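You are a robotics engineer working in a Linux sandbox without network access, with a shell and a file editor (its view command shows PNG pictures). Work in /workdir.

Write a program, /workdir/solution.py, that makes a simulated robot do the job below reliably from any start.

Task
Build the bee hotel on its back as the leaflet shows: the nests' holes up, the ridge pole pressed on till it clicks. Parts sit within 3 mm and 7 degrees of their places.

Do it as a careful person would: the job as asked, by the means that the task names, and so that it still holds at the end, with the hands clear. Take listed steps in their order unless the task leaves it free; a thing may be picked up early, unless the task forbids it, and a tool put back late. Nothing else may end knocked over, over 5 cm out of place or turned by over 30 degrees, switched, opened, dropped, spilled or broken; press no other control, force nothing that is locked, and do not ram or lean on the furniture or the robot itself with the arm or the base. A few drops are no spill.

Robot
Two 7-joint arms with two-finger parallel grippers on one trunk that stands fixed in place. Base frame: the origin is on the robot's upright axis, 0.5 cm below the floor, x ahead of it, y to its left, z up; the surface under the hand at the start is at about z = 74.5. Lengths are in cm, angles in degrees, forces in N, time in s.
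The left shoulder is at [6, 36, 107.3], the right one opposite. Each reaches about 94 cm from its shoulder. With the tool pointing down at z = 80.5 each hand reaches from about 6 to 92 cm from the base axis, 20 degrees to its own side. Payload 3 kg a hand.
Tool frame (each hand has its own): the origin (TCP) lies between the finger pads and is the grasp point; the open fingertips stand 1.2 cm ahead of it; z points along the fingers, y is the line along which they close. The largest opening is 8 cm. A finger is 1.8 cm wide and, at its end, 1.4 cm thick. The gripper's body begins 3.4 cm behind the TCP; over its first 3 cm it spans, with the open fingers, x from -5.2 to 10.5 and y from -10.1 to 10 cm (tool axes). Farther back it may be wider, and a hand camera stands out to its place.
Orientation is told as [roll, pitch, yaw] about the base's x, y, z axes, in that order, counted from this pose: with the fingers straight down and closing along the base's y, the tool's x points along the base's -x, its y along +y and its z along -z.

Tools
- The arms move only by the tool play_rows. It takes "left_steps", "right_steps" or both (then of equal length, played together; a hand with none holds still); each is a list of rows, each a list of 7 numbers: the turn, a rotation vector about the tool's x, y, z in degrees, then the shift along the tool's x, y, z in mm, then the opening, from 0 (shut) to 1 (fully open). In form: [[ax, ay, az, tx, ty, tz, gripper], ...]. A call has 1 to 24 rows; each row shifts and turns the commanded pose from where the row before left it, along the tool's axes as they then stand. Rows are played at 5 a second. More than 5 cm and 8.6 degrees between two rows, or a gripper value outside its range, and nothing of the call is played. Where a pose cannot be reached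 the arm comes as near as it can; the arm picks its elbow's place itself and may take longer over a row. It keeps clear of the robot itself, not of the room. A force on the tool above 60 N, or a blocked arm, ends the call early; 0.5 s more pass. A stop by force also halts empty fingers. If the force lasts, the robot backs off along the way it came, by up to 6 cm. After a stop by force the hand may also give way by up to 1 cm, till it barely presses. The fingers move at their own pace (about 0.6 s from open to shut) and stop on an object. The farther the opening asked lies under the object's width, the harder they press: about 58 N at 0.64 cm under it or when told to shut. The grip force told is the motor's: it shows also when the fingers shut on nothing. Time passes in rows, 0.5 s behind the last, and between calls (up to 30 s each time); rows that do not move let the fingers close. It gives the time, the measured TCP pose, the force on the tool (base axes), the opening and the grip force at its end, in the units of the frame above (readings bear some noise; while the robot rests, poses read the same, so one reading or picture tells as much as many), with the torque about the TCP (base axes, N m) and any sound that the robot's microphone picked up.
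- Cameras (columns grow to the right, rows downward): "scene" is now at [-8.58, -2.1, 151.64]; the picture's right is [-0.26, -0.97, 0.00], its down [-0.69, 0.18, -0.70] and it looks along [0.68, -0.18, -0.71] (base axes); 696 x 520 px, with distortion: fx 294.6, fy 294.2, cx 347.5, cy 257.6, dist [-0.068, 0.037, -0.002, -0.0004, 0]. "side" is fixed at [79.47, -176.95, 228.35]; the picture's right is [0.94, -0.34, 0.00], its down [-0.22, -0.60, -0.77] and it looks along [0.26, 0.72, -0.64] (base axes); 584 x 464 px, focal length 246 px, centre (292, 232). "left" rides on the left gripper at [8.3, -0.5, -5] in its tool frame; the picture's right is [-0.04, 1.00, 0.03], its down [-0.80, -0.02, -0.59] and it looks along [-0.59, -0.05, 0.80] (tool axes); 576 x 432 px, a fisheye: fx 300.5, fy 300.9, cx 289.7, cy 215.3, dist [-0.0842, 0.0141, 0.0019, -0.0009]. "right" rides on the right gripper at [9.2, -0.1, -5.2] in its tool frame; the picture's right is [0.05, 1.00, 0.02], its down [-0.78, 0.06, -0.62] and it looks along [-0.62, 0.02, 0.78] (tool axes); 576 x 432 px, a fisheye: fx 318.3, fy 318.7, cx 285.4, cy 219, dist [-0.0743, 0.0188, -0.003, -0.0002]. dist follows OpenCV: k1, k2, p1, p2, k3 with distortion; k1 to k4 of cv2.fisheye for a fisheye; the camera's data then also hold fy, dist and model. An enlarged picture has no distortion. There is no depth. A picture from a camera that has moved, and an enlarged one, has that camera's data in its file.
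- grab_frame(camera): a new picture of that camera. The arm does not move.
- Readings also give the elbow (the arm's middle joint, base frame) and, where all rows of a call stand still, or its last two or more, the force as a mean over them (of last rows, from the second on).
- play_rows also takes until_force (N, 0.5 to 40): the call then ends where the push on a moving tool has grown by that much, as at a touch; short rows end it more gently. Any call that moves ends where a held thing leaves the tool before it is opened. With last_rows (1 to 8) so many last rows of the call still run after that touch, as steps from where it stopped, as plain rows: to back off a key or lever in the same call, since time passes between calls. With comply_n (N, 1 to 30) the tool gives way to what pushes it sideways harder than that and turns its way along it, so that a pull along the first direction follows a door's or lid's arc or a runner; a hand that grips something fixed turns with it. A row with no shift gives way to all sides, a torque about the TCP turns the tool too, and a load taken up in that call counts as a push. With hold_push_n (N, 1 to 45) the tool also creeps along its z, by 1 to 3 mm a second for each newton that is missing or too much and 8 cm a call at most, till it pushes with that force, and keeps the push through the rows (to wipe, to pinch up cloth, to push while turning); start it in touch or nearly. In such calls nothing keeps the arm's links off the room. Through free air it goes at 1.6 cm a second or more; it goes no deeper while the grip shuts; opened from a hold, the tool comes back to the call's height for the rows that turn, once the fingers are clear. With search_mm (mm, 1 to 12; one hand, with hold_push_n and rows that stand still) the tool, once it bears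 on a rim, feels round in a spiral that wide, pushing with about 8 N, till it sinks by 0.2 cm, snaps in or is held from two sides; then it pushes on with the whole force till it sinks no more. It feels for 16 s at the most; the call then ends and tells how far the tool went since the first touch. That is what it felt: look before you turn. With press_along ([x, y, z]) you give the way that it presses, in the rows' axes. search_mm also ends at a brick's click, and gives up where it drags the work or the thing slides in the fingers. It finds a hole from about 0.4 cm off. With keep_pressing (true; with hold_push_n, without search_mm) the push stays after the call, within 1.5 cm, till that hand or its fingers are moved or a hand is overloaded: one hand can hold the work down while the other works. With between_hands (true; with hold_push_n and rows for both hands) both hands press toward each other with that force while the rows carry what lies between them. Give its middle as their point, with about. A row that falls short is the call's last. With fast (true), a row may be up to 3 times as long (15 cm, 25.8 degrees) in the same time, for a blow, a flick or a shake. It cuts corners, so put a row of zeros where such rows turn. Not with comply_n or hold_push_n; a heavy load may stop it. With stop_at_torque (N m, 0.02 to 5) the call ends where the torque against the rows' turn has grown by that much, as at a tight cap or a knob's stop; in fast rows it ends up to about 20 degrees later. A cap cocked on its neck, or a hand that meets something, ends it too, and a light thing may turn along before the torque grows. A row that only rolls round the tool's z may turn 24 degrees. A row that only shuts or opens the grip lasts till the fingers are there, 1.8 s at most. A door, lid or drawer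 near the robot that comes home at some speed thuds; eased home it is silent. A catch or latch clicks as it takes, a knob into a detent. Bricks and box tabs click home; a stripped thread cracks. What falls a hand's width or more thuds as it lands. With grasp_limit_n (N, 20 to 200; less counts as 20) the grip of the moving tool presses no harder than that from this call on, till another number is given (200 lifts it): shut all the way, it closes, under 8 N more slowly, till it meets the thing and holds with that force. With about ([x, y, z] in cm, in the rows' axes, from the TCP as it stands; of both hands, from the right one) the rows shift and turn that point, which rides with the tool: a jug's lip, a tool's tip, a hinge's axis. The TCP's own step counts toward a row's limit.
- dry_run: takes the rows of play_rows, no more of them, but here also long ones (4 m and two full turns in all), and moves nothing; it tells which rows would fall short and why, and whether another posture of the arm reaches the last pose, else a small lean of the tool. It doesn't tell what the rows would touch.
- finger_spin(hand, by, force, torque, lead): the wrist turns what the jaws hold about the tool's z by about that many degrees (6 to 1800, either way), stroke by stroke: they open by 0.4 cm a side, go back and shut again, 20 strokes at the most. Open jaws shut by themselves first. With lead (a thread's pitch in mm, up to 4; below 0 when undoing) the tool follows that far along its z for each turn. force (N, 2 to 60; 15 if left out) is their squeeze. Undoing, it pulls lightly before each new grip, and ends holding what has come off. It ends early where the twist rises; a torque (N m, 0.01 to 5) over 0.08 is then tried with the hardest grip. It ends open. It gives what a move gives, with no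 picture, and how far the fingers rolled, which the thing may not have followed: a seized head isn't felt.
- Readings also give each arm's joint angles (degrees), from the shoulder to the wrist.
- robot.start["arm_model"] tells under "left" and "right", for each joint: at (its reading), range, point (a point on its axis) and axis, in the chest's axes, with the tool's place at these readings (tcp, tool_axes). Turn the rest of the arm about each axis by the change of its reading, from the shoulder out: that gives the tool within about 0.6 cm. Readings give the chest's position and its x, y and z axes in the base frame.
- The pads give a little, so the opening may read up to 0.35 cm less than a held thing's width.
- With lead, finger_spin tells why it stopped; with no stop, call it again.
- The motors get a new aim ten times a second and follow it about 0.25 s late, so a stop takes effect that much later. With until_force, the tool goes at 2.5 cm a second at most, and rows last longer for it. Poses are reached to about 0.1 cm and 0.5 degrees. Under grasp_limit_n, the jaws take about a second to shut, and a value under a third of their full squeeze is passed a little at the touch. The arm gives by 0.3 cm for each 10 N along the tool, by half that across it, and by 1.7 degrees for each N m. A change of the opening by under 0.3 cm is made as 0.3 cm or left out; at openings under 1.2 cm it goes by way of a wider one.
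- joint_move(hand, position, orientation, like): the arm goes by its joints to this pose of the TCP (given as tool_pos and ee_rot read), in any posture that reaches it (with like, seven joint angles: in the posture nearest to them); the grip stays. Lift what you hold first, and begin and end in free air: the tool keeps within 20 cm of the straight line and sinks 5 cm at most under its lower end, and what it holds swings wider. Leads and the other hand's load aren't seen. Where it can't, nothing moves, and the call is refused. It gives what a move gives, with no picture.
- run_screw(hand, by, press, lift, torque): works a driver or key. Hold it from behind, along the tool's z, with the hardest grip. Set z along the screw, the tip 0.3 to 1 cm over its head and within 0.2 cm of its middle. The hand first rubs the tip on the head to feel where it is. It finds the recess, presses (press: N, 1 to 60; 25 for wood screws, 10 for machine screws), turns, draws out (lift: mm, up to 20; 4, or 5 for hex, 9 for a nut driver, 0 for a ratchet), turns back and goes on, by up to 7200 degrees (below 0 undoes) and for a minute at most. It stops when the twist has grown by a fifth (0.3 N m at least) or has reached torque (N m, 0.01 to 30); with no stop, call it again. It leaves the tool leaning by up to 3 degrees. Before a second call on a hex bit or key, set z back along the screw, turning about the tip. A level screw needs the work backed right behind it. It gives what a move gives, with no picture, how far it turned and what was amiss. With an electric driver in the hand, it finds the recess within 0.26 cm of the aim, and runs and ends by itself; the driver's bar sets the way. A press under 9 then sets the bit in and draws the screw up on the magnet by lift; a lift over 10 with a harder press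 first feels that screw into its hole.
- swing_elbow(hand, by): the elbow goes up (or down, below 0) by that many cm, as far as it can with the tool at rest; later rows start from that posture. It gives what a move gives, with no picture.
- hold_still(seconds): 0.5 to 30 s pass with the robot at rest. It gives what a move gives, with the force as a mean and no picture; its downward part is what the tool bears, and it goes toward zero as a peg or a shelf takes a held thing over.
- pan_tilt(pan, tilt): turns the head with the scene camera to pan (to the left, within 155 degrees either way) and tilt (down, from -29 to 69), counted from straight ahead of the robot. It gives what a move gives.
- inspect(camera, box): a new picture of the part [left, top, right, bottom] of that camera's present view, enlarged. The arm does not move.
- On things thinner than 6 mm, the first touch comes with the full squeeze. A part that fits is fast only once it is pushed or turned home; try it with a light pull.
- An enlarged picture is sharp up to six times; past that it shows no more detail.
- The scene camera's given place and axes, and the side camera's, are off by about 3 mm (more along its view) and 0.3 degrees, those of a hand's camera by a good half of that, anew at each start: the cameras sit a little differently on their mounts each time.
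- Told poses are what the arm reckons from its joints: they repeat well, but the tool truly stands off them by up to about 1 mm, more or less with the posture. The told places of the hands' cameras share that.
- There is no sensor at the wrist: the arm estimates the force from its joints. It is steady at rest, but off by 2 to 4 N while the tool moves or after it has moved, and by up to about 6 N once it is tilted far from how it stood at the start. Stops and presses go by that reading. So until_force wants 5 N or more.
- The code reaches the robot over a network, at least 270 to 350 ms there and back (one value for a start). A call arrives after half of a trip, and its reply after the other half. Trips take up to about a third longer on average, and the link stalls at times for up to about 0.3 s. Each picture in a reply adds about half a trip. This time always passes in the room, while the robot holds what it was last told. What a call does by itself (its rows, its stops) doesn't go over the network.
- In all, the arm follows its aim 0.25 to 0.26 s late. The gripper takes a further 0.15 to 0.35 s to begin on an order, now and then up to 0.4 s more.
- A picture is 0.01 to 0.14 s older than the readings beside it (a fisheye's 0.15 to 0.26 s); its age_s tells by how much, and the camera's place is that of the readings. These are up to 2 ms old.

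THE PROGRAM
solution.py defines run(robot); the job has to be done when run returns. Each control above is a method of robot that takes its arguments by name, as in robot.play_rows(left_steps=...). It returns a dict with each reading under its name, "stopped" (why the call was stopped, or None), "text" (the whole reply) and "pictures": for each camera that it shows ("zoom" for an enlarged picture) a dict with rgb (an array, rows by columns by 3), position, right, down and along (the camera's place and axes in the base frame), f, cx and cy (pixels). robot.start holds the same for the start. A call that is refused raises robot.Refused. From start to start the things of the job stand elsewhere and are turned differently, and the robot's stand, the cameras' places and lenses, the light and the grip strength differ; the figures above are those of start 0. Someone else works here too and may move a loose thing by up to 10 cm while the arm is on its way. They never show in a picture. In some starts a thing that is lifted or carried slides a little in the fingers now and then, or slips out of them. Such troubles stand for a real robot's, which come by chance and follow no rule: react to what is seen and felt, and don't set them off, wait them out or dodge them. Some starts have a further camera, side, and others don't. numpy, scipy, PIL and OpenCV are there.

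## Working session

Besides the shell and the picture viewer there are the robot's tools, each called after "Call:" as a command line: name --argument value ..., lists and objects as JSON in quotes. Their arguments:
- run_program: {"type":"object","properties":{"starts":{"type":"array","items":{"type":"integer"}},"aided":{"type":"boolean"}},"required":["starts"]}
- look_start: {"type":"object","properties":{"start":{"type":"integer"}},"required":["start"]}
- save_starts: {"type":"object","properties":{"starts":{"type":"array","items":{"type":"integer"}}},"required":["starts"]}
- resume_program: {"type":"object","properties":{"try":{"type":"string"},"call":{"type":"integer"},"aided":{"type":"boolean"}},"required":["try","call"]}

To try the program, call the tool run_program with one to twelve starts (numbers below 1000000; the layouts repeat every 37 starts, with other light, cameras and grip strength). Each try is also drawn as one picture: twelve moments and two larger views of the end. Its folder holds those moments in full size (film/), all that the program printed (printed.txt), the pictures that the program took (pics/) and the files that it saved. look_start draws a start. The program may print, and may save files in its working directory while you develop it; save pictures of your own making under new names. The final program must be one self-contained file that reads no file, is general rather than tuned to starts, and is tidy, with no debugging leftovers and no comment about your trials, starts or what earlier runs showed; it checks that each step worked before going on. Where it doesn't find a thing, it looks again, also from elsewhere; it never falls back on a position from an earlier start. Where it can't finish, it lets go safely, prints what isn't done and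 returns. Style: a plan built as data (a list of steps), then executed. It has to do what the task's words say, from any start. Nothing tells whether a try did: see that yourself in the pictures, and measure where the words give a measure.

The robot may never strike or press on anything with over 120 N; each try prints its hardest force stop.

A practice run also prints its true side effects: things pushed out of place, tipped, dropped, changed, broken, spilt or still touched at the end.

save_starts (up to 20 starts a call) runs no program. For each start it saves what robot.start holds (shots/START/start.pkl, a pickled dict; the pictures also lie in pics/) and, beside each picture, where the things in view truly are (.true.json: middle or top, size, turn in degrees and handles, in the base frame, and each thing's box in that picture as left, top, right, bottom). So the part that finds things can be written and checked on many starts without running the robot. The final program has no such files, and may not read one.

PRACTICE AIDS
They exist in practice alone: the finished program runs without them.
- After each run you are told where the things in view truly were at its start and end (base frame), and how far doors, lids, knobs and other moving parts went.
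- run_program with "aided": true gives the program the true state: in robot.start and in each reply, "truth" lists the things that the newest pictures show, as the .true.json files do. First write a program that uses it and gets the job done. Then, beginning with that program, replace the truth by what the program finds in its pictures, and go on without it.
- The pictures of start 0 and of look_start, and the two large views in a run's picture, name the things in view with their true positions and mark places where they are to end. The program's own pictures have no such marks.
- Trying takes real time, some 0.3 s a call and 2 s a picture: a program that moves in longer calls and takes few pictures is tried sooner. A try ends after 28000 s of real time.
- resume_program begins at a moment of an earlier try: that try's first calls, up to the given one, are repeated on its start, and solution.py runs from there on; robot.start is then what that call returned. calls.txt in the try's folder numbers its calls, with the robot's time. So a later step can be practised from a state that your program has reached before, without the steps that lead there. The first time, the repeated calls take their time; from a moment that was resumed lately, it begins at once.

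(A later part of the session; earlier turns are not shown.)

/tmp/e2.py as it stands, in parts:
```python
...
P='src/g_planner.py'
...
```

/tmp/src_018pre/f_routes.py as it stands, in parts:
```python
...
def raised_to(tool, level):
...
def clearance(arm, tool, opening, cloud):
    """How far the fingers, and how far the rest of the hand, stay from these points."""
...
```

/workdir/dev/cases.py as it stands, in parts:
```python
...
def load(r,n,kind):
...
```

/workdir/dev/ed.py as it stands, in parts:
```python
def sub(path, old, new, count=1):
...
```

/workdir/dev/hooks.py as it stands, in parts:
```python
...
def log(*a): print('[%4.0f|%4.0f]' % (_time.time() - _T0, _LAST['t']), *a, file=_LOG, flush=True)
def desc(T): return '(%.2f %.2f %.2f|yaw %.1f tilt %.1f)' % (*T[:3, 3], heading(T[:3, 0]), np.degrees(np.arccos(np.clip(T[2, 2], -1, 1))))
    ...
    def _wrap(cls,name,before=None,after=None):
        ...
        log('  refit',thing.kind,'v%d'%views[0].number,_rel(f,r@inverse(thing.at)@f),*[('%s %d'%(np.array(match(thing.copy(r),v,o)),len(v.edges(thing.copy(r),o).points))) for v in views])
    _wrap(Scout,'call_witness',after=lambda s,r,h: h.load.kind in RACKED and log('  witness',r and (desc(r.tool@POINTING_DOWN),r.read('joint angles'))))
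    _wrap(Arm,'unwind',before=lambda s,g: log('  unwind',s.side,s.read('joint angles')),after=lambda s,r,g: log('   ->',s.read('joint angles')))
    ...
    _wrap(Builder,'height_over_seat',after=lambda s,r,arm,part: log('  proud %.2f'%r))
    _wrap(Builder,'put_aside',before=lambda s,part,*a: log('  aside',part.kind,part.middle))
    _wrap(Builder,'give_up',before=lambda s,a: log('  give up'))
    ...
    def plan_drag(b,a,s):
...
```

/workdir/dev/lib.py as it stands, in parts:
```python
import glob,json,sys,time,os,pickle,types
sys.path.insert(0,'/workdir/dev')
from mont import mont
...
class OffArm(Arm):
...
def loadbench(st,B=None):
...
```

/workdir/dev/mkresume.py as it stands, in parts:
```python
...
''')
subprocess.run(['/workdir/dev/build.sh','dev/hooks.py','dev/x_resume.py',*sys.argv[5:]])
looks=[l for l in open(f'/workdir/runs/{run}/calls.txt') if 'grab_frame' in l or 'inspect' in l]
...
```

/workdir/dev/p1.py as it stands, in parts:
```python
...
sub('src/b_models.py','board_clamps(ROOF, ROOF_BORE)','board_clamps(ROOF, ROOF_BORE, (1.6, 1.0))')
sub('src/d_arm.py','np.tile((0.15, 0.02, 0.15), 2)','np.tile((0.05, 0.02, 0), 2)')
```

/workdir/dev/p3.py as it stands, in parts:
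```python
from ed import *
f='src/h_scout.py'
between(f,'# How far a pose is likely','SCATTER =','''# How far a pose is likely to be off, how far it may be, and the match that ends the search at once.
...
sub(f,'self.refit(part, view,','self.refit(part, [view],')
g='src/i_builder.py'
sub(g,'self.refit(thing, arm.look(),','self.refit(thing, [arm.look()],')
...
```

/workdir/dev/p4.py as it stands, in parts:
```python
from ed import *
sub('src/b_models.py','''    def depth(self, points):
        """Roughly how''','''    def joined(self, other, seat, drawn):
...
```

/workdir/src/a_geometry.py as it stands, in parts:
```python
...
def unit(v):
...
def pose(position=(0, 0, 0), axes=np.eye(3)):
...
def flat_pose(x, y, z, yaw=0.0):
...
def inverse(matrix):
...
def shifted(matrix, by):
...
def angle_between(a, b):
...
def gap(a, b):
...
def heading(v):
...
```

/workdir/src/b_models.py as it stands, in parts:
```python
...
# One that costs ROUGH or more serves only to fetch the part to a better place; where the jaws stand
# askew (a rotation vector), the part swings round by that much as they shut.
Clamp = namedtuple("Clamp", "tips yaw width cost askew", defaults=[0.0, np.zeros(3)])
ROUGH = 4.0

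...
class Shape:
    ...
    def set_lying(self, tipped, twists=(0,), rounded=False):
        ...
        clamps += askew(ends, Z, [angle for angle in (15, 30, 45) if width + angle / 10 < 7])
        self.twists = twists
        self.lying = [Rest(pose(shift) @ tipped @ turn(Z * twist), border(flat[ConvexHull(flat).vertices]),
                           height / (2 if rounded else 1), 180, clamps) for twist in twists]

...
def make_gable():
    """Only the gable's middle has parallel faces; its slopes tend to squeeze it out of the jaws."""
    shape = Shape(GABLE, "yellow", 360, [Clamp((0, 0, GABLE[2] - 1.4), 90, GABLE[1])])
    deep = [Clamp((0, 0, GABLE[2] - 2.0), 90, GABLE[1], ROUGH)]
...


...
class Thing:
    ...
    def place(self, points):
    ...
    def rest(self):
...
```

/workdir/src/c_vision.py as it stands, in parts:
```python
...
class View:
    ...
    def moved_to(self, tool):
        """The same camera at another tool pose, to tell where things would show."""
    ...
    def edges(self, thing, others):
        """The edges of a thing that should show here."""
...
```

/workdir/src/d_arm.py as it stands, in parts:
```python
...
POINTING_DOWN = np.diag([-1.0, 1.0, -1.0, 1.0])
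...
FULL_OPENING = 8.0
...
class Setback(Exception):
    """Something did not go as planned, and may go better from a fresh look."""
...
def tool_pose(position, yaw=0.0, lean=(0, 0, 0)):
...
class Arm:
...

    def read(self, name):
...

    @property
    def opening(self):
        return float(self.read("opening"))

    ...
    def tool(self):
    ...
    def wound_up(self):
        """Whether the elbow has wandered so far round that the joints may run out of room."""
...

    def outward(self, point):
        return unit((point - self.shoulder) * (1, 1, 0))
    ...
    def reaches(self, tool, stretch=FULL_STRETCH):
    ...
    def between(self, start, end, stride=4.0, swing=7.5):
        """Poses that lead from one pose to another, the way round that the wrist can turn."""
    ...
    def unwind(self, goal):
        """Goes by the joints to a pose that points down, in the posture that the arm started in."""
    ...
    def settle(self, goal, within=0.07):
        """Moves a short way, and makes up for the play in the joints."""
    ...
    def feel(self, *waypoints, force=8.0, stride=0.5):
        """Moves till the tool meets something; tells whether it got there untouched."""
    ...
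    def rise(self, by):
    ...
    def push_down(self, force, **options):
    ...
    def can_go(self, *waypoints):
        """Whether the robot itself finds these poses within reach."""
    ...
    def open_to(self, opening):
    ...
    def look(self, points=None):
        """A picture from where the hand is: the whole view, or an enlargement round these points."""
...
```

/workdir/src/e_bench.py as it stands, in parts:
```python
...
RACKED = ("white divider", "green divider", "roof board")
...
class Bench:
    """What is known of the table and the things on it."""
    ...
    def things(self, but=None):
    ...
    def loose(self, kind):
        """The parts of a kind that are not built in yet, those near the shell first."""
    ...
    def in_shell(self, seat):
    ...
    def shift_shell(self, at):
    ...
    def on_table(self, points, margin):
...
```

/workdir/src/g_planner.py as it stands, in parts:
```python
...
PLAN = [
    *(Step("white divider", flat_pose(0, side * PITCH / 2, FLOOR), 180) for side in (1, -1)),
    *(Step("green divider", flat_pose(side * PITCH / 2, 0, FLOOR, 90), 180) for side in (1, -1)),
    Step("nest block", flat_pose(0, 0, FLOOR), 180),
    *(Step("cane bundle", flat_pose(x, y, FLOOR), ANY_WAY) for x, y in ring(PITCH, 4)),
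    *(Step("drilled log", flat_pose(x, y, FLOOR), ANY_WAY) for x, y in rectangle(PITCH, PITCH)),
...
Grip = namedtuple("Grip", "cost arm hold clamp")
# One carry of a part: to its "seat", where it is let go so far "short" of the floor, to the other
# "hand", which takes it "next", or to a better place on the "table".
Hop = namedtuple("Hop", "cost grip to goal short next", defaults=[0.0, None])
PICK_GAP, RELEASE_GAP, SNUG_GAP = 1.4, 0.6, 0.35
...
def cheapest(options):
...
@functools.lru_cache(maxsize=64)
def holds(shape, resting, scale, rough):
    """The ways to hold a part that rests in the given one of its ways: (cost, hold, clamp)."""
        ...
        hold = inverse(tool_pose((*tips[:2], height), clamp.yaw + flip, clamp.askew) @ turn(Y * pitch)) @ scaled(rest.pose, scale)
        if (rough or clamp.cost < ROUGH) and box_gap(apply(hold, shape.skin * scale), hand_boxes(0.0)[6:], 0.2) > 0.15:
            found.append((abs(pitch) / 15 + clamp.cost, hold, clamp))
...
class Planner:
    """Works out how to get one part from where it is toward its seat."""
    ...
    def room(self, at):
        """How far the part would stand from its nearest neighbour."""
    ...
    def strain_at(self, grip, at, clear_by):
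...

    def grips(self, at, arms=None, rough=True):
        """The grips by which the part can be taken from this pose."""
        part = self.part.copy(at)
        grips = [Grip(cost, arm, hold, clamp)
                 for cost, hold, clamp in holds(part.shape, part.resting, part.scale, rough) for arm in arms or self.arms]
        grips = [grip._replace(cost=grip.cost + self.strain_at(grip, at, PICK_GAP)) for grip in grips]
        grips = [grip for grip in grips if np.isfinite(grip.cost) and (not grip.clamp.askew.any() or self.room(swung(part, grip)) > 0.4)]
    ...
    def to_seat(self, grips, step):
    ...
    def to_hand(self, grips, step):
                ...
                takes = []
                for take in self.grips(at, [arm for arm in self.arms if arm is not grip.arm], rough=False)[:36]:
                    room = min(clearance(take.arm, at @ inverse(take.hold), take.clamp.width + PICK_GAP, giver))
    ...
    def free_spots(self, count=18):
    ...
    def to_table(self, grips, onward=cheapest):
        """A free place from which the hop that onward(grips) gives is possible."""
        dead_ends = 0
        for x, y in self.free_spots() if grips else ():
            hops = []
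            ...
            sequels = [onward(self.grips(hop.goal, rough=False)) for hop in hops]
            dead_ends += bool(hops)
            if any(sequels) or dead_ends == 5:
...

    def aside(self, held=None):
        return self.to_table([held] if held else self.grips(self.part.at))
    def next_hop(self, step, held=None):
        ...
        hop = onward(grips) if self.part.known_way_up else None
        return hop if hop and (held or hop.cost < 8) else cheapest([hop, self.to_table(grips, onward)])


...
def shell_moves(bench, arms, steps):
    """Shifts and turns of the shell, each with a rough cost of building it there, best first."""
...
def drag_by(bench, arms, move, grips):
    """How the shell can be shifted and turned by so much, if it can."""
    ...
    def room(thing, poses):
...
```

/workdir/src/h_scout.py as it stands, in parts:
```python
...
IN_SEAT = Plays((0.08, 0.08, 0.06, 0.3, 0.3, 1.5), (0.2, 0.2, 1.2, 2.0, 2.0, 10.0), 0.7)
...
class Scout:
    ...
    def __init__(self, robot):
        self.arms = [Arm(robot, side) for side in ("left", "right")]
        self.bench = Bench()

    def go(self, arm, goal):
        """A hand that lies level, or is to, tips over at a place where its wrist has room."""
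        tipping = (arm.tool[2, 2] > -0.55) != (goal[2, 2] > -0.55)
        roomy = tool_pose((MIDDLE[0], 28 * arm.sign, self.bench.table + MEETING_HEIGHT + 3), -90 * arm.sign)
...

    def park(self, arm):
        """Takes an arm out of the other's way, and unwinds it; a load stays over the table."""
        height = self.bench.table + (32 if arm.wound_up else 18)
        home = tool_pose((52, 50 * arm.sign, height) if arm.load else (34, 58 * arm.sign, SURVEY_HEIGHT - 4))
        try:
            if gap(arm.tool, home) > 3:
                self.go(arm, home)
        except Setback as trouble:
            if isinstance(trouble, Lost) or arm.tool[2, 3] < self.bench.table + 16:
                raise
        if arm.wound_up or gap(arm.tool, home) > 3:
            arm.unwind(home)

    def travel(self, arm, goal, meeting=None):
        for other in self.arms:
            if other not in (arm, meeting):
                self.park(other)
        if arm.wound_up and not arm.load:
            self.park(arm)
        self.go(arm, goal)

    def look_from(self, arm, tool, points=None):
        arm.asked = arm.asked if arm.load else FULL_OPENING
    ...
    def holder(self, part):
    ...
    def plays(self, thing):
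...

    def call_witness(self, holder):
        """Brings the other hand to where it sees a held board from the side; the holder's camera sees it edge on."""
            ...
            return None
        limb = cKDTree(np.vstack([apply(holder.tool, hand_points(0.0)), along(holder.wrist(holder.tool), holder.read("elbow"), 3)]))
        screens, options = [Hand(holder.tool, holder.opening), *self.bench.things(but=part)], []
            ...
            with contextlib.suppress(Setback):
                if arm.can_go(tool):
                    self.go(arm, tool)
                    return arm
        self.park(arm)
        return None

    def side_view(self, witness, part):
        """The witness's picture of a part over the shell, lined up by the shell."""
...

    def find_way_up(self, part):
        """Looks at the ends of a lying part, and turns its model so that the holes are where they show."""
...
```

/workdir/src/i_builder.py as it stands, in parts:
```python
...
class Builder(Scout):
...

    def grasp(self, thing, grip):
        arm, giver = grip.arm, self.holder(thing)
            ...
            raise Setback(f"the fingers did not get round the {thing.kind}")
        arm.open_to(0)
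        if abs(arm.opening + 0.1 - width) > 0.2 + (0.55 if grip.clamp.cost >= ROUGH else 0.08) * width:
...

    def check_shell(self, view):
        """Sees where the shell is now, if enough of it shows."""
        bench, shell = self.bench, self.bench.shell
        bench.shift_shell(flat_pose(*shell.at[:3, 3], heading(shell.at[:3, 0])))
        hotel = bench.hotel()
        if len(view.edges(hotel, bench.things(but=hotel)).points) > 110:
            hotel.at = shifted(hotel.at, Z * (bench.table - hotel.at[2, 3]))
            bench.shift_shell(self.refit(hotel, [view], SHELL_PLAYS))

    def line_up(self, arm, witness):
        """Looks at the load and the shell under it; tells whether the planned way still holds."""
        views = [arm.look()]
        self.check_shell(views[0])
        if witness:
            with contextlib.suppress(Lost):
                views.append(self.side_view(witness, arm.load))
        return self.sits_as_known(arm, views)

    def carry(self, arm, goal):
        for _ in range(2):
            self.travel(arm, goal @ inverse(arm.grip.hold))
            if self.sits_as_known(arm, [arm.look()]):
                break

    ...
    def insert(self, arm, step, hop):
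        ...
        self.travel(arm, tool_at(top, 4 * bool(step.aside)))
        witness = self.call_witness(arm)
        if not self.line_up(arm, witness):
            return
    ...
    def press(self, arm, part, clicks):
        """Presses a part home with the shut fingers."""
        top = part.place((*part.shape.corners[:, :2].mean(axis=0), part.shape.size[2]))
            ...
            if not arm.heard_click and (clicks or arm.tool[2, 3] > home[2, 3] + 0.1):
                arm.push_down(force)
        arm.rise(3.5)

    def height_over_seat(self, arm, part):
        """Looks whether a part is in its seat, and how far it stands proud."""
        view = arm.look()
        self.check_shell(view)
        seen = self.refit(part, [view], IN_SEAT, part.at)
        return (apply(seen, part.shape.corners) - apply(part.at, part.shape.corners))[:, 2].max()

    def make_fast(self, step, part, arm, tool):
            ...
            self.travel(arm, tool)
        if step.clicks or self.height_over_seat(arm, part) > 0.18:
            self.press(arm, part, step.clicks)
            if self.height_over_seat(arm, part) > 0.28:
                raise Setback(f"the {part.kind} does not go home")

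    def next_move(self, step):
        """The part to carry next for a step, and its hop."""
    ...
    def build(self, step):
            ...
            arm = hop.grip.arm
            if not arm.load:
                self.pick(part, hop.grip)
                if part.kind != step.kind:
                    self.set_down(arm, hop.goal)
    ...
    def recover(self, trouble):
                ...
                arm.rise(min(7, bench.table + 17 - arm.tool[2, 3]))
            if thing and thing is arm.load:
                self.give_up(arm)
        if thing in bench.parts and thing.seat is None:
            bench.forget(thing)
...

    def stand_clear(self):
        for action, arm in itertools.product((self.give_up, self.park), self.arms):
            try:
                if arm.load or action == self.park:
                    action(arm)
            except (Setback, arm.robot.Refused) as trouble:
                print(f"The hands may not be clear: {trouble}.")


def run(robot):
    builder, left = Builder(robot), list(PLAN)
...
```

View /workdir/pics/m.png

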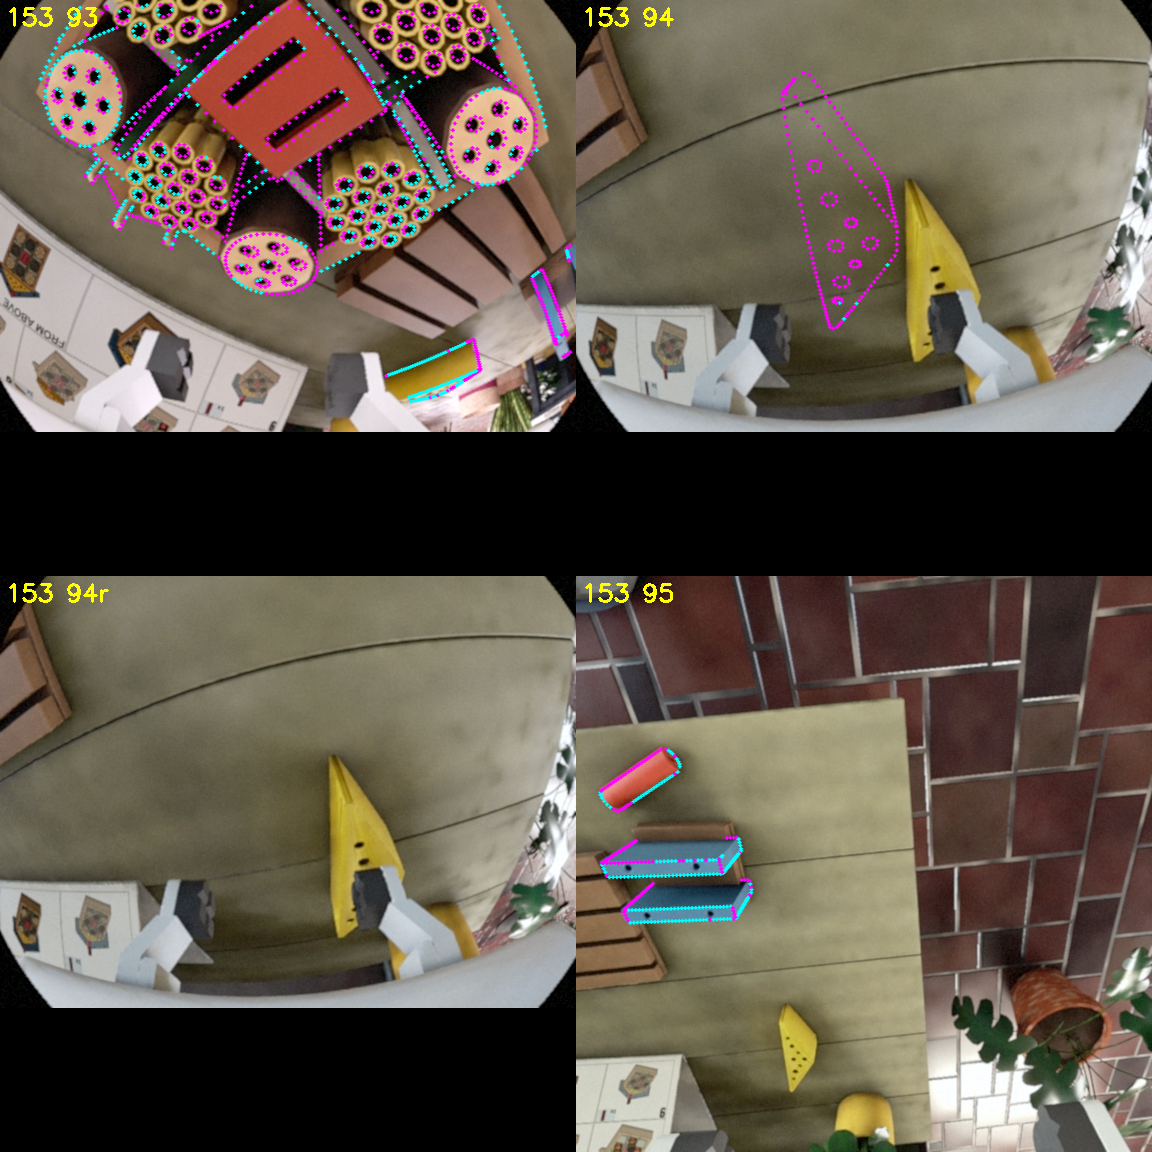

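```bash
cd /workdir; cat > /tmp/e6.py <<'EOF'
import sys; sys.path.insert(0,'/workdir/dev')
from ed import *
A='src/d_arm.py'
between(A,'    @property\n    def wound_up','    def outward','''    def wound_up(self, by=60):
        """Whether the elbow has wandered so far round that the joints may run out of room."""
        angles = self.read("joint angles")
        return max(abs(angles[0]) - 40, abs(angles[2])) > by

''')
H='src/h_scout.py'
between(H,'    def park(self, arm):','    def look_from(','''    def park(self, arm):
        """Takes an arm out of the other's way, and unwinds it; a load stays over the table."""
        height = self.bench.table + (18 if arm.load and not arm.wound_up() else 39)
        home = tool_pose((52, 50 * arm.sign, height) if arm.load else (34, 58 * arm.sign, height))
        try:
            if gap(arm.tool, home) > 3:
                self.go(arm, home)
        except Setback as trouble:
            if isinstance(trouble, Lost) or arm.tool[2, 3] < self.bench.table + 16:
                raise
        if arm.wound_up(60 if arm.load else 15) or gap(arm.tool, home) > 3:
            arm.unwind(raised_to(home, self.bench.table + 39))

    def travel(self, arm, goal, meeting=None):
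        if not self.witness or self.witness is arm or gap(arm.tool, goal) > 4 or angle_between(arm.tool, goal) > 15:
            for other in self.arms:
                if other not in (arm, meeting) or other.wound_up() and not other.load:
                    self.park(other)
        self.go(arm, goal)

''')
sub(H,'''        self.bench = Bench()
''','''        self.bench = Bench()
        self.witness = None    # the arm that stands by to watch the other one
''')
sub(H,'''        tipping = (arm.tool[2, 2]''','''        self.witness = None if arm is self.witness else self.witness
        tipping = (arm.tool[2, 2]''')
between(H,'    def call_witness(','        limb = cKDTree','''    def call_witness(self, holder, part):
        """Brings the other hand to where it sees a board from the side; the holder's camera sees it edge on."""
        arm = next(arm for arm in self.arms if arm is not holder)
''')
sub(H,'''                if arm.can_go(tool):
                    self.go(arm, tool)
                    return arm
        self.park(arm)
        return None
''','''                if not arm.load and arm.can_go(tool):
                    self.go(arm, tool)
                    self.witness = arm
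                    return
        self.park(arm)
''')
between(H,'    def side_view(','    def find_way_up','''    def check_shell(self, view):
        """Sees where the shell is now, if enough of it shows."""
        bench, shell = self.bench, self.bench.shell
        bench.shift_shell(flat_pose(*shell.at[:3, 3], heading(shell.at[:3, 0])))
        hotel = bench.hotel()
        if len(view.edges(hotel, bench.things(but=hotel)).points) > 110:
            hotel.at = shifted(hotel.at, Z * (bench.table - hotel.at[2, 3]))
            bench.shift_shell(self.refit(hotel, [view], SHELL_PLAYS))

    def views_at_shell(self, arm, part):
        """Pictures of a part in or over the shell, which is checked in the first and lines up the witness's."""
        views = [arm.look()]
        self.check_shell(views[0])
        if part.kind in RACKED and not self.witness:
            self.call_witness(arm, part)
        if self.witness:
            hotel = self.bench.hotel()
            view = self.witness.look(np.vstack([part.skin, hotel.skin]))
            with contextlib.suppress(Lost):
                views.append(view.moved_to(hotel.at @ inverse(self.refit(hotel, [view], SHELL_PLAYS)) @ view.tool))
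        return views

''')
B='src/i_builder.py'
between(B,'    def check_shell(self, view):','    def carry(','')
sub(B,'''        witness = self.call_witness(arm)
''','')
sub(B,'self.line_up(arm, witness)','self.sits_as_known(arm, self.views_at_shell(arm, part))',2)
sub(B,'''        view = arm.look()
        self.check_shell(view)
        seen = self.refit(part, [view], IN_SEAT, part.at)
''','''        views = self.views_at_shell(arm, part)
        seen = self.refit(part, views, IN_SEAT, part.at)
''')
sub(B,'''        """Presses a part home with the shut fingers."""''','''        """Presses a part home with the shut fingers; tells how far it is felt to stand proud."""''')
sub(B,'''                arm.push_down(force)
        arm.rise(3.5)
''','''                arm.push_down(force)
        proud = arm.tool[2, 3] - home[2, 3]
        arm.rise(3.5)
        return proud
''')
between(B,'        if step.clicks or self.height_over_seat','    def next_move(self','''        if step.clicks or self.height_over_seat(arm, part) > 0.18:
            felt, seen = self.press(arm, part, step.clicks), self.height_over_seat(arm, part)
            if (max if step.clicks and not arm.heard_click else min)(felt, seen) > 0.25:
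                raise Setback(f"the {part.kind} does not go home")

''')
sub(B,'''            if thing and thing is arm.load:
                self.give_up(arm)
''','''            if arm.wound_up():
                self.park(arm)
            if thing and thing is arm.load:
                self.give_up(arm)
''')
between(B,'    def stand_clear(self):','def run(robot)','''    def stand_clear(self):
        for action, arm in itertools.product((self.park, self.give_up, self.park), self.arms):
            try:
                if arm.load or action == self.park:
                    action(arm)
            except (Setback, arm.robot.Refused) as trouble:
                print(f"The hands may not be clear: {trouble}.")


''')
sub('dev/hooks.py','''lambda s,r,h: h.load.kind in RACKED and log('  witness',r and (desc(r.tool@POINTING_DOWN),r.read('joint angles')))''','''lambda s,r,h,p: log('  witness',s.witness and (desc(s.witness.tool@POINTING_DOWN),s.witness.read('joint angles')))''')
sub('dev/hooks.py','''    _wrap(Builder,'put_aside',''','''    _wrap(Builder,'press',after=lambda s,r,*a: log('  felt %.2f'%r))
    _wrap(Builder,'put_aside',''')
EOF
python3 /tmp/e6.py; dev/build.sh dev/hooks.py; cd dev; cat > t29.py <<'EOF'
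from lib import *
import lib
from t8 import simulate
f=sys.argv[1]
st,fx=pickle.load(open(f'/workdir/runs/{f}/bench.pkl','rb')); B=loadbench(st); arms=[OffArm('left'),OffArm('right')]
B.footprints=np.vstack([B.footprints,B.shell.place(B.shell.shape.corners)[:,:2]])
_rd=lib.rehearse_drag; _r=lib.rehearse; _nm=lib.next_move; L=[]
def nm(b,a,s):
    t0=time.time(); p,h=_nm(b,a,s); L.append('%s%s'%(s.kind[:2],'%s%s%.0f'%(h.to[0],h.grip.arm.side[0].upper(),h.cost) if h else ':FAIL')+('(%.0fs)'%(time.time()-t0))*(time.time()-t0>1)); return p,h
def r(b,a,s):
    L.clear(); c=_r(b,a,s); print(f,desc(b.shell.at),'%.0f'%c,*L[4:]); return c
lib.rehearse=r; lib.next_move=nm
plan_drag(B,arms,PLAN)
EOF
(python3 t29.py L/1; python3 t29.py L/30) > /tmp/a.txt 2>&1 & (python3 t29.py L/3; python3 t29.py L/21) > /tmp/b.txt 2>&1; wait; cat /tmp/a.txt /tmp/b.txt | sed 's/ 7[0-9]\.[0-9]* | / /; s/ tilt 0.0//' | cut -c1-170
```

```text
2017 solution.py
L/1 (71.69 -9.90 yaw -112.0) 150 gatL22 gasR7 rotL5 rosR0 ro:FAIL(2s) ritL26(2s) rihL9(2s)
L/1 (59.69 -11.90 yaw -82.0) 217 ga:FAIL ro:FAIL rosL0 ritL20 rihL1
L/30 (60.17 -10.02 yaw -178.0) 105 ga:FAIL(1s) rosL0 rosR0 ritR9(2s) rihL0
L/30 (60.17 -10.02 yaw -178.0) 105 ga:FAIL(1s) rosL0 rosR0 ritR9(2s) rihL0
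L/30 (58.17 -6.02 yaw 167.0) 109 ga:FAIL(1s) rosL0 rosR0 rihL6
L/30 (60.17 -10.02 yaw 137.0) 105 ga:FAIL(1s) rosL0 rosR0 rihL4
L/30 (58.17 -14.02 yaw 122.0) 103 ga:FAIL(1s) rosL0 rosR0 rihR2
L/30 (56.17 -14.02 yaw -178.0) 104 ga:FAIL(1s) rosR0 rosR0 rihL3
L/30 (58.17 -10.02 yaw -148.0) 104 ga:FAIL(1s) rosR0 rosR0 rihL3
L/30 (60.17 -12.02 yaw 92.0) 105 ga:FAIL(1s) rosL0 rosL0 ritR9(1s) rihL0
L/30 (64.17 -8.02 yaw 167.0) 107 ga:FAIL(1s) rosL0 rosR0 ritL10(2s) rihL0(1s)
L/30 (58.17 -14.02 yaw 152.0) 103 ga:FAIL(1s) rosL0 rosR0 rihR2
L/30 (56.17 -16.02 yaw -148.0) 104 ga:FAIL(1s) rosR0 rosR0 rihL3
L/30 (60.17 -12.02 yaw -118.0) 105 ga:FAIL(2s) rosR0 rosR0 ritR9(2s) rihL0
L/30 (60.17 -12.02 yaw 62.0) 106 ga:FAIL(1s) rosL0 rosL0 rihL5
L/3 (78.10 -5.74 yaw 180.0) 114 ga:FAIL(2s) rosL2 rotL7 rosR2 ritL7(3s) rihL1(1s)
L/3 (68.10 -3.74 yaw 120.0) 102 ga:FAIL(1s) rosL0 rosL0 ritR6(2s) rihR0
L/3 (64.10 -5.74 yaw 105.0) 102 ga:FAIL(1s) rosL0 rosL0 rihL1
L/3 (62.10 -9.74 yaw 120.0) 111 ga:FAIL(1s) rosL0 rosL0 ritR15 rihR0
L/3 (64.10 -7.74 yaw 75.0) 102 ga:FAIL(1s) rosL0 rosL0 rihL1
L/3 (60.10 -3.74 yaw 180.0) 103 ga:FAIL(1s) rosL0 rosL1 rihL1
L/3 (62.10 -5.74 yaw 150.0) 102 ga:FAIL(1s) rosL0 rosL1 rihL1
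L/3 (66.10 -5.74 yaw 180.0) 113 ga:FAIL(1s) rosL0 rotL13 rosR7 rihR3
L/3 (58.10 -7.74 yaw -165.0) 105 ga:FAIL rosL0 rotL7 rosR1 rihL1
L/3 (66.10 -7.74 yaw 135.0) 112 ga:FAIL(1s) rosL0 rosL1 ritR14(2s) rihR0
L/3 (62.10 -9.74 yaw 180.0) 107 ga:FAIL(1s) rosL0 rotL9 rosR3 rihL1
L/3 (62.10 -11.74 yaw 60.0) 114 ga:FAIL(1s) rosL0 rosL0 ritR18(2s) rihL4
L/3 (62.10 -13.74 yaw 150.0) 111 ga:FAIL(1s) rosL0 rosL4 rihR6(1s)
L/21 (66.25 -28.74 yaw -84.0) 14 gasR5 rosR0 rosR0 ritL18(2s) rihR10(2s) risR1
L/21 (66.25 -28.74 yaw -84.0) 14 gasR5 rosR0 rosR0 ritL18(2s) rihR10(2s) risR1
L/21 (62.25 -24.74 yaw -84.0) 15 gasR5 rosR0 rosR0 ritL18(2s) rihR10(2s) risR2
L/21 (66.25 -26.74 yaw -54.0) 14 gasR5 rosR0 rosR0 ritL18(2s) rihR10(3s) risR1
L/21 (64.25 -28.74 yaw -114.0) 14 gasR5 rosR0 rosR0 ritL18(2s) rihR10(2s) risR1
L/21 (66.25 -22.74 yaw -99.0) 18 gasR5 rosR0 rosR0 ritL18(2s) rihL4(1s)
```

```bash
cd /workdir/dev; cat > t30.py <<'EOF'
from lib import *
from plot import plan
def upto(f,k,shell=None):
    st,fx=pickle.load(open(f'/workdir/runs/{f}/bench.pkl','rb')); B=loadbench(st); arms=[OffArm('left'),OffArm('right')]
    B.footprints=np.vstack([B.footprints,B.shell.place(B.shell.shape.corners)[:,:2]])
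    if shell: B.shift_shell(flat_pose(shell[0],shell[1],B.table,shell[2]))
    for p in B.parts: p.known_way_up=True
    for s in PLAN[:k]:
        p=B.loose(s.kind)[0]; p.seat=s.seat; p.at=B.in_shell(s.seat)
    return B,arms,B.loose(PLAN[k].kind)[0]
if __name__=='__main__':
  ims=[]
  for f,sh in (('L/3',(64.1,-5.74,105)),('L/30',(58.17,-14.02,122))):
    B,arms,p=upto(f,13,sh); P=Planner(B,arms,p); G=P.grips(p.at)
    for g in G[:8]: print(g.arm.side,'%.1f'%g.cost,g.clamp.tips,g.clamp.askew,desc(p.at@inverse(g.hold)@POINTING_DOWN))
    sp=list(P.free_spots()); print(np.array(sp).T)
    def onward(gs):
        h=P.to_seat(gs,PLAN[13]); print('  onward',len(gs),h and h.cost); return h
    P.to_table(G,onward)
    for c,hold,cl in holds(p.shape,0,p.scale,False)[:3]:
        for a in arms:
            T=B.in_shell(shifted(PLAN[13].seat,Z*1.75))@inverse(hold); print(a.side,a.reaches(T),clearance(a,T,4.1*p.scale-.35,P.cloud),p.scale)
EOF
python3 t30.py | cut -c1-150
```

```text
left 0.0 (0, 0, 3.0000000000000004) [0. 0. 0.] (78.40 34.20 78.84 | yaw -72.0 tilt 0.0)
left 0.8 (0, 0, 3.0000000000000004) [0. 0. 0.] (78.40 34.20 78.70 | yaw -72.0 tilt 12.0)
left 0.8 (0, 0, 3.0000000000000004) [0. 0. 0.] (78.40 34.20 78.70 | yaw -72.0 tilt 12.0)
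left 1.6 (0, 0, 3.0000000000000004) [0. 0. 0.] (78.40 34.20 78.55 | yaw -72.0 tilt 24.0)
left 4.4 (0, 0, 2.4000000000000004) [ -0.  -0. -12.] (78.40 34.20 78.21 | yaw -84.0 tilt 0.0)
left 4.4 (0, 0, 2.4000000000000004) [ 0.  0. 12.] (78.40 34.20 78.21 | yaw -60.0 tilt 0.0)
left 4.8 (0, 0, 2.4000000000000004) [ -0.  -0. -24.] (78.40 34.20 78.21 | yaw -96.0 tilt 0.0)
left 4.8 (0, 0, 2.4000000000000004) [ 0.  0. 24.] (78.40 34.20 78.21 | yaw -48.0 tilt 0.0)
[[ 72.  66.  58.  78.  72.  64.  58.  80.  78.  70.  64.  76.  82.  80.  80.  66.  80.  56.]
 [-28. -32. -34. -28. -34. -38. -40.  12. -34. -40. -44. -40.   2. -22.  18. -26.  26. -28.]]
  onward 3 None
  onward 5 None
  onward 5 None
  onward 5 None
  onward 3 None
  onward 1 None
  onward 3 None
  onward 2 None
  onward 7 None
  onward 7 None
  onward 9 None
  onward 4 None
  onward 3 None
  onward 7 None
  onward 7 None
left False (np.float64(0.023255813953500182), np.float64(2.0)) 1.0465116279069768
right True (np.float64(0.023255813953500182), np.float64(2.0)) 1.0465116279069768
left False (np.float64(0.0), np.float64(2.0)) 1.0465116279069768
right True (np.float64(0.0), np.float64(2.0)) 1.0465116279069768
left False (np.float64(0.0), np.float64(1.7230525092384004)) 1.0465116279069768
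right True (np.float64(0.0), np.float64(1.7230525092384004)) 1.0465116279069768
left 0.5 (0, 0, 3.0000000000000004) [0. 0. 0.] (76.50 19.50 78.15 | yaw -3.0 tilt 0.0)
left 0.8 (0, 0, 3.0000000000000004) [0. 0. 0.] (76.50 19.50 78.01 | yaw -3.0 tilt 12.0)
left 1.1 (0, 0, 3.0000000000000004) [0. 0. 0.] (76.50 19.50 78.15 | yaw 177.0 tilt 0.0)
left 1.4 (0, 0, 3.0000000000000004) [0. 0. 0.] (76.50 19.50 78.01 | yaw 177.0 tilt 12.0)
left 4.4 (0, 0, 2.4000000000000004) [ 0.  0. 12.] (76.50 19.50 77.52 | yaw 9.0 tilt 0.0)
left 4.7 (0, 0, 2.4000000000000004) [14.  0.  0.] (76.50 19.50 77.52 | yaw -3.0 tilt 14.0)
left 4.8 (0, 0, 2.4000000000000004) [ 0.  0. 12.] (76.50 19.50 77.52 | yaw -171.0 tilt 0.0)
left 4.8 (0, 0, 2.4000000000000004) [ 0.  0. 24.] (76.50 19.50 77.52 | yaw 21.0 tilt 0.0)
[[ 54.  72.  54.  66.  50.  80.  72.  76.  56.  62.  68.  50.  78.  74.  80.  56.  74.  56.]
 [  2. -34.  10. -40. -42. -12. -40. -28. -44. -46. -46. -48.  22.  -8. -20. -50. -46.  16.]]
  onward 10 None
  onward 0 None
  onward 8 None
  onward 7 None
  onward 3 None
  onward 4 None
  onward 8 None
  onward 6 None
  onward 14 None
left True (np.float64(0.016149870801032806), np.float64(2.0)) 1.0508182601205858
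right True (np.float64(0.016149870801032806), np.float64(2.0)) 1.0508182601205858
left True (np.float64(0.0), np.float64(2.0)) 1.0508182601205858
right True (np.float64(0.0), np.float64(2.0)) 1.0508182601205858
left True (np.float64(0.0), np.float64(1.7246912357084798)) 1.0508182601205858
right True (np.float64(0.0), np.float64(1.7246912357084798)) 1.0508182601205858
```

```bash
cd /workdir; for r in 019_start148 019_start153; do grep gauge runs/$r/log.txt | cut -c1-120; sed -n '/STEP \[13\]/,/STEP \[14\]/p' runs/$r/log.txt | tail -n 17 | cut -c12-150; done
```

```text
[  85|  86] gauge right (68.08 -27.36 74.53|yaw 99.7 tilt 0.1) 1.0068 [-0.06 -0.07  0.01] [ 0.1 -0.   0.2]
[ 180| 140] gauge left (68.08 -27.33 74.46|yaw 99.7 tilt 0.1) 1.0077 [ 0.04 -0.01 -0.03] [-0.1  0.2  0. ]
     settled [-0.01  0.02 -0.02] [-0.2 -0.2 -0.2]
     play r 0  (50.01 -14.11 78.79|yaw 20.0 tilt 0.1) F [-0.4  1.5  0.4] open 4.07  
   hop [ 49.99 -14.13  79.23] ('seat', 'right', 'cost 4.8 short 1.75', 'pitch 0', '(0.00 10.23 1.40|yaw 0.0 tilt 0.0)')
   refit hotel v90 [0.02 0.01 0.06] [-0. -0. -0.] [0.71 0.98 0.69] 256
   refit gable block v90 [-0.01  0.02  0.03] [-0.1  0.3  0.3] [0.84 0.98 0.97] 186
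     play r 19 {'until_force': 8.0} (57.65 -29.24 83.35|yaw 99.9 tilt 0.3) F [-0.7  1.3  0. ] open 4.07  
   refit hotel v91 [-0.07  0.    0.07] [-0.  0.  0.] [0.73 0.97 0.44] 152
   refit gable block v91 [-0.01  0.03  0.03] [-0.   0.1 -0.2] [0.87 0.98 0.98] 191
     settled [-0.   -0.02 -0.02] [-0.1 -0.3 -0.1]
     play r 8 {'until_force': 6} (58.04 -29.11 82.25|yaw 100.4 tilt 0.7) F [-0.9  1.  -0.8] open 4.07  
     play r 1 {'until_force': 12} (58.06 -29.11 81.93|yaw 100.4 tilt 0.8) F [-0.4  0.5 -0.2] open 4.07  
   let go at (0.03 10.26 3.12|yaw 0.3 tilt 0.4) F [-0.4  0.5 -0.2]
     play r 0  (58.06 -29.11 81.94|yaw 100.4 tilt 0.8) F [ 0.   0.9 -0.2] open 4.55  
   refit hotel v92 [0.2  0.02 0.04] [-0.  -0.   0.3] [0.75 0.97 0.93] 451
   refit gable block v92 [-0.    0.02 -0.04] [ 0.   0.1 -0.1] [0.91 0.99 0.96] 166
   proud -0.03
 STEP [14] roof board
[  86|  88] gauge left (64.49 4.14 73.92|yaw -101.7 tilt 0.1) 0.9868 [ 0.12  0.12 -0.09] [-0.2 -0.   0.1]
[ 230| 182] gauge right (58.78 4.20 74.09|yaw -102.2 tilt 0.0) 0.9842 [-0.08  0.05 -0.17] [-0.  -0.2 -0. ]
     settled [-0.03 -0.03 -0.02] [-0.3 -0.2  0.2]
     play l 0  (82.92 44.71 78.22|yaw -5.6 tilt 0.4) F [ 1.1 -2.   0.1] open 3.96  
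   hop [82.93 44.68 78.72] ('seat', 'left', 'cost 4.6 short 1.75', 'pitch -0', '(0.00 10.23 1.40|yaw 0.0 tilt 0.0)')
   refit hotel v106 [ 0.11  0.04 -0.07] [ 0.  0. -0.] [0.58 0.98 0.57] 281
   refit gable block v106 [-0.01  0.01  0.13] [ 0.1  0.2 -0.2] [0.72 0.73 0.97] 194
     play l 18 {'until_force': 8.0} (69.13 1.87 82.74|yaw -102.0 tilt 0.0) F [-1.  -1.3  1.8] open 3.96  
   refit hotel v107 [ 0.05 -0.02 -0.06] [ 0.  0. -0.] [0.59 0.95 0.41] 159
   refit gable block v107 [0.01 0.04 0.02] [0.1 0.1 0.1] [0.83 0.73 0.98] 198
     settled [-0.03 -0.02  0.02] [ 0.2 -0.2 -0.2]
     play l 7 {'until_force': 6} (68.71 1.98 81.64|yaw -101.9 tilt 0.5) F [-0.1 -2.7  2.2] open 3.96  
     play l 1 {'until_force': 12} (68.68 1.99 81.42|yaw -101.9 tilt 0.5) F [-0.1 -2.2  2.3] open 3.96  
   let go at (-0.02 10.04 3.09|yaw 0.2 tilt 0.2) F [-0.1 -2.2  2.3]
     play l 0  (68.68 2.00 81.42|yaw -101.9 tilt 0.5) F [ 1.  -1.5  0.6] open 4.44  
   refit hotel v108 [-0.24  0.05 -0.13] [0.  0.  0.3] [0.67 0.98 0.91] 485
   refit gable block v108 [-0.03  0.03 -0.06] [-0.1  0.  -0.1] [0.91 0.97 0.96] 171
   proud -0.05
 STEP [14] roof board
```

```bash
cd /workdir; cat > /tmp/e7.py <<'EOF'
import sys; sys.path.insert(0,'/workdir/dev')
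from ed import *
M='src/b_models.py'
sub(M,'GABLE[2] - 1.4), 90','GABLE[2] - 1.25), 90')
sub(M,'''# askew (a rotation vector), the part swings round by that much as they shut.
''','''# askew (a rotation vector), the part swings round by that much as they shut.  One that costs SHOVE
# is a place behind the part, from which the shut fingers can push it.
''')
sub(M,'ROUGH = 4.0','ROUGH, SHOVE = 4.0, 20.0')
sub(M,'''        self.twists = twists
''','''        clamps += [Clamp((end * (length / 2 + 3.2), y, 0.4), 0, 0.0, SHOVE + abs(y)) for end in (-1, 1) for y in (0, -0.4, 0.4)]
        self.twists = twists
''')
P='src/g_planner.py'
sub(P,'''which takes it "next", or to a better place on the "table".''','''which takes it "next", or to a better place on the "table"; or else a "shove" along the table.''')
sub(P,'def holds(shape, resting, scale, rough):','def holds(shape, resting, scale):')
sub(P,'if (rough or clamp.cost < ROUGH) and box_gap','if box_gap')
sub(P,'''    def grips(self, at, arms=None, rough=True):
        """The grips by which the part can be taken from this pose."""''','''    def grips(self, at, arms=None, costs=(0, SHOVE)):
        """The grips by which the part can be taken from this pose, of the clamps within these costs."""''')
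sub(P,'''        grips = [Grip(cost, arm, hold, clamp)
                 for cost, hold, clamp in holds(part.shape, part.resting, part.scale, rough) for arm in arms or self.arms]
''','''        grips = [Grip(cost, arm, hold, clamp) for cost, hold, clamp in holds(part.shape, part.resting, part.scale)
                 if costs[0] <= clamp.cost < costs[1] for arm in arms or self.arms]
''')
sub(P,'rough=False','costs=(0, ROUGH)',2)
sub(P,'''        dead_ends = 0
''','''        best, tried = None, 0
''')
between(P,'            dead_ends += bool(hops)','    def aside(','''            best = cheapest([best, *(hop._replace(cost=hop.cost + then.cost) for hop, then in zip(hops, sequels) if then)])
            tried += bool(hops)
            if tried == 6 or best and best.cost < grips[0].cost + 10 + 2 * tried:
                break
        return best

    def shove(self):
        """A push along its length that takes a lying part to where it can be gripped."""
        part, hops = self.part, []
        length, width = np.ptp(part.rest.outline[:, 0], axis=0) * part.scale
        for end in (-1, 1):
            way = -end * (part.at @ inverse(part.rest.pose))[:3, 0]
            grips = [grip for grip in self.grips(part.at, costs=(SHOVE, np.inf)) if grip.clamp.tips[0] * end > 0]
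            for far in np.arange(1.5, 18, 1.5) if grips else ():
                goal, middle = shifted(part.at, way * far), (part.middle + way * far)[:2]
                if self.ground.query(middle + way[:2] * length / 2)[0] < width / 2 - 0.4 or not self.bench.on_table(middle, -1):
                    break
                hops += [Hop(grip.cost + self.strain_at(grip, shifted(goal, 2 * way), 0) + far / 4 + then.cost, grip, "shove", goal)
                         for then in self.grips(goal)[:1] for grip in grips[:8]]
        return cheapest(hops)

''')
sub(P,'''        return hop if hop and (held or hop.cost < 8) else cheapest([hop, self.to_table(grips, onward)])
''','''        if hop and (held or hop.cost < 8):
            return hop
        return cheapest([hop, self.to_table(grips, onward)]) or (None if held else self.shove())
''')
B='src/i_builder.py'
between(B,'    def grasp(self, thing, grip):','        arm.open_to(0)','''    def reach_for(self, thing, grip, opening):
        """Looks at a thing from close above, and lowers the fingers to their place."""
        arm = grip.arm

        def above(by):
            return shifted(thing.at @ inverse(grip.hold), Z * by)

        arm.asked = min(FULL_OPENING, opening)
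        self.travel(arm, above(5), meeting=self.holder(thing))
        thing.at = self.refit(thing, [arm.look()], self.plays(thing))
        if arm.can_go(above(0)) and arm.feel(above(3.5), above(0)):
            arm.settle(above(0), within=0.12)
        if gap(arm.tool, above(0)) > 0.4:
            raise Setback(f"the fingers did not get down beside the {thing.kind}")

    def shove(self, part, hop):
        arm, way = hop.grip.arm, hop.goal[:3, 3] - part.at[:3, 3]
        self.reach_for(part, hop.grip, 0.0)
        arm.feel(shifted(arm.tool, way + 1.5 * unit(way)), force=12)
        part.at = hop.goal
        arm.rise(6)

    def grasp(self, thing, grip):
        arm, width = grip.arm, grip.clamp.width * thing.scale
        self.reach_for(thing, grip, width + PICK_GAP)
''')
sub(B,'''            if not arm.load:
                self.pick(part, hop.grip)
''','''            if hop.to == "shove":
                self.shove(part, hop)
            elif not arm.load:
                self.pick(part, hop.grip)
''')
EOF
python3 /tmp/e7.py; dev/build.sh dev/hooks.py; cd dev; cat > t31.py <<'EOF'
from t30 import *
import collections
B,arms,p=upto('L/1',0)
grips=Planner(B,arms,B.shell).grips(B.shell.at); print(len(grips))
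for g in grips[:30:4]: print(g.arm.side,'%.1f'%g.cost,desc(B.shell.at@inverse(g.hold)@POINTING_DOWN))
mv=shell_moves(B,arms,PLAN); print([(round(c,1),m) for c,m in mv[:1500:100]], [c for c,m in mv if not m.any()])
for m in ([-8,-4,0],[-10,-6,0],[-6,-4,0],[-10,0,0],[-12,-2,0],[-12,-6,0]):
    d=drag_by(B,arms,np.array(m,float),grips[:30]); d2=drag_by(B,arms,np.array(m,float),grips); print(m,[c for c,q in mv if (q==m).all()],d and d.cost,d2 and d2.cost)
EOF
python3 t31.py | cut -c1-900 & python3 t10.py L/10 L/14 L/21 L/3; wait
```

```text
2050 solution.py
93
right 0.0 (68.90 -16.79 79.16 | yaw -22.0 tilt 0.0)
left 0.0 (64.80 -7.12 79.16 | yaw -112.0 tilt 0.0)
right 0.8 (68.90 -16.79 79.02 | yaw -22.0 tilt 12.0)
left 0.8 (64.80 -7.12 79.02 | yaw -112.0 tilt 12.0)
left 1.0 (64.80 -7.12 79.16 | yaw 68.0 tilt 0.0)
left 1.0 (70.06 -1.23 79.16 | yaw -22.0 tilt 0.0)
right 1.0 (63.02 -11.53 79.16 | yaw 68.0 tilt 0.0)
right 1.1 (73.31 -18.57 79.16 | yaw 158.0 tilt 0.0)
[(np.float64(5.0), array([-20.,   4.,   0.])), (np.float64(5.9), array([-26.,   0., -15.])), (np.float64(6.2), array([-22.,   6., -45.])), (np.float64(6.4), array([-10.,  -2., 105.])), (np.float64(6.6), array([-22.,  20.,  30.])), (np.float64(6.7), array([-24.,   8.,  60.])), (np.float64(6.9), array([-24.,   0., -75.])), (np.float64(7.0), array([-18.,  18.,  75.])), (np.float64(7.2), array([-24.,  -2.,  90.])), (np.float64(7.4), array([-26., -12.,  75.])), (np.float64(7.5), array([-22., -10., 105.])), (np.float64(7.7), array([-26.,  -2., 105.])), (np.float64(7.9), array([-22.,  22.,  90.])), (np.float64(8.2), array([-26.,  16., 105.])), (np.float64(8.6), array([-24., -10.,  45.]))] [np.float64(44.40996789681263)]
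[-8, -4, 0] [np.float64(14.933552974089706)] 4.0 4.0
[-10, -6, 0] [np.float64(14.901405780979692)] None None
[-6, -4, 0] [np.float64(17.95436751322706)] 2.0 2.0
[-10, 0, 0] [np.float64(11.2)] 2.0 2.0
[-12, -2, 0] [np.float64(11.416552506059643)] None None
[-12, -6, 0] [np.float64(13.089435973637974)] None None
L/10 49s [-10.   6.] 0 right ['nest'] | ga>t17~ gaR4 ridge pole:FAIL([0])
L/14 72s [-4. -4.] -45 right ['cane'] | neR3 caR5 ga>t19~ gaR5 ri>s22~ ri>h7
L/21 17s  | gaR5 ri>t17 ri>h8 ri>t6
L/3 16s [-10.   2.] -60 right ['dril', 'ridg'] | gaL4 ri>t6 ri>h0
```

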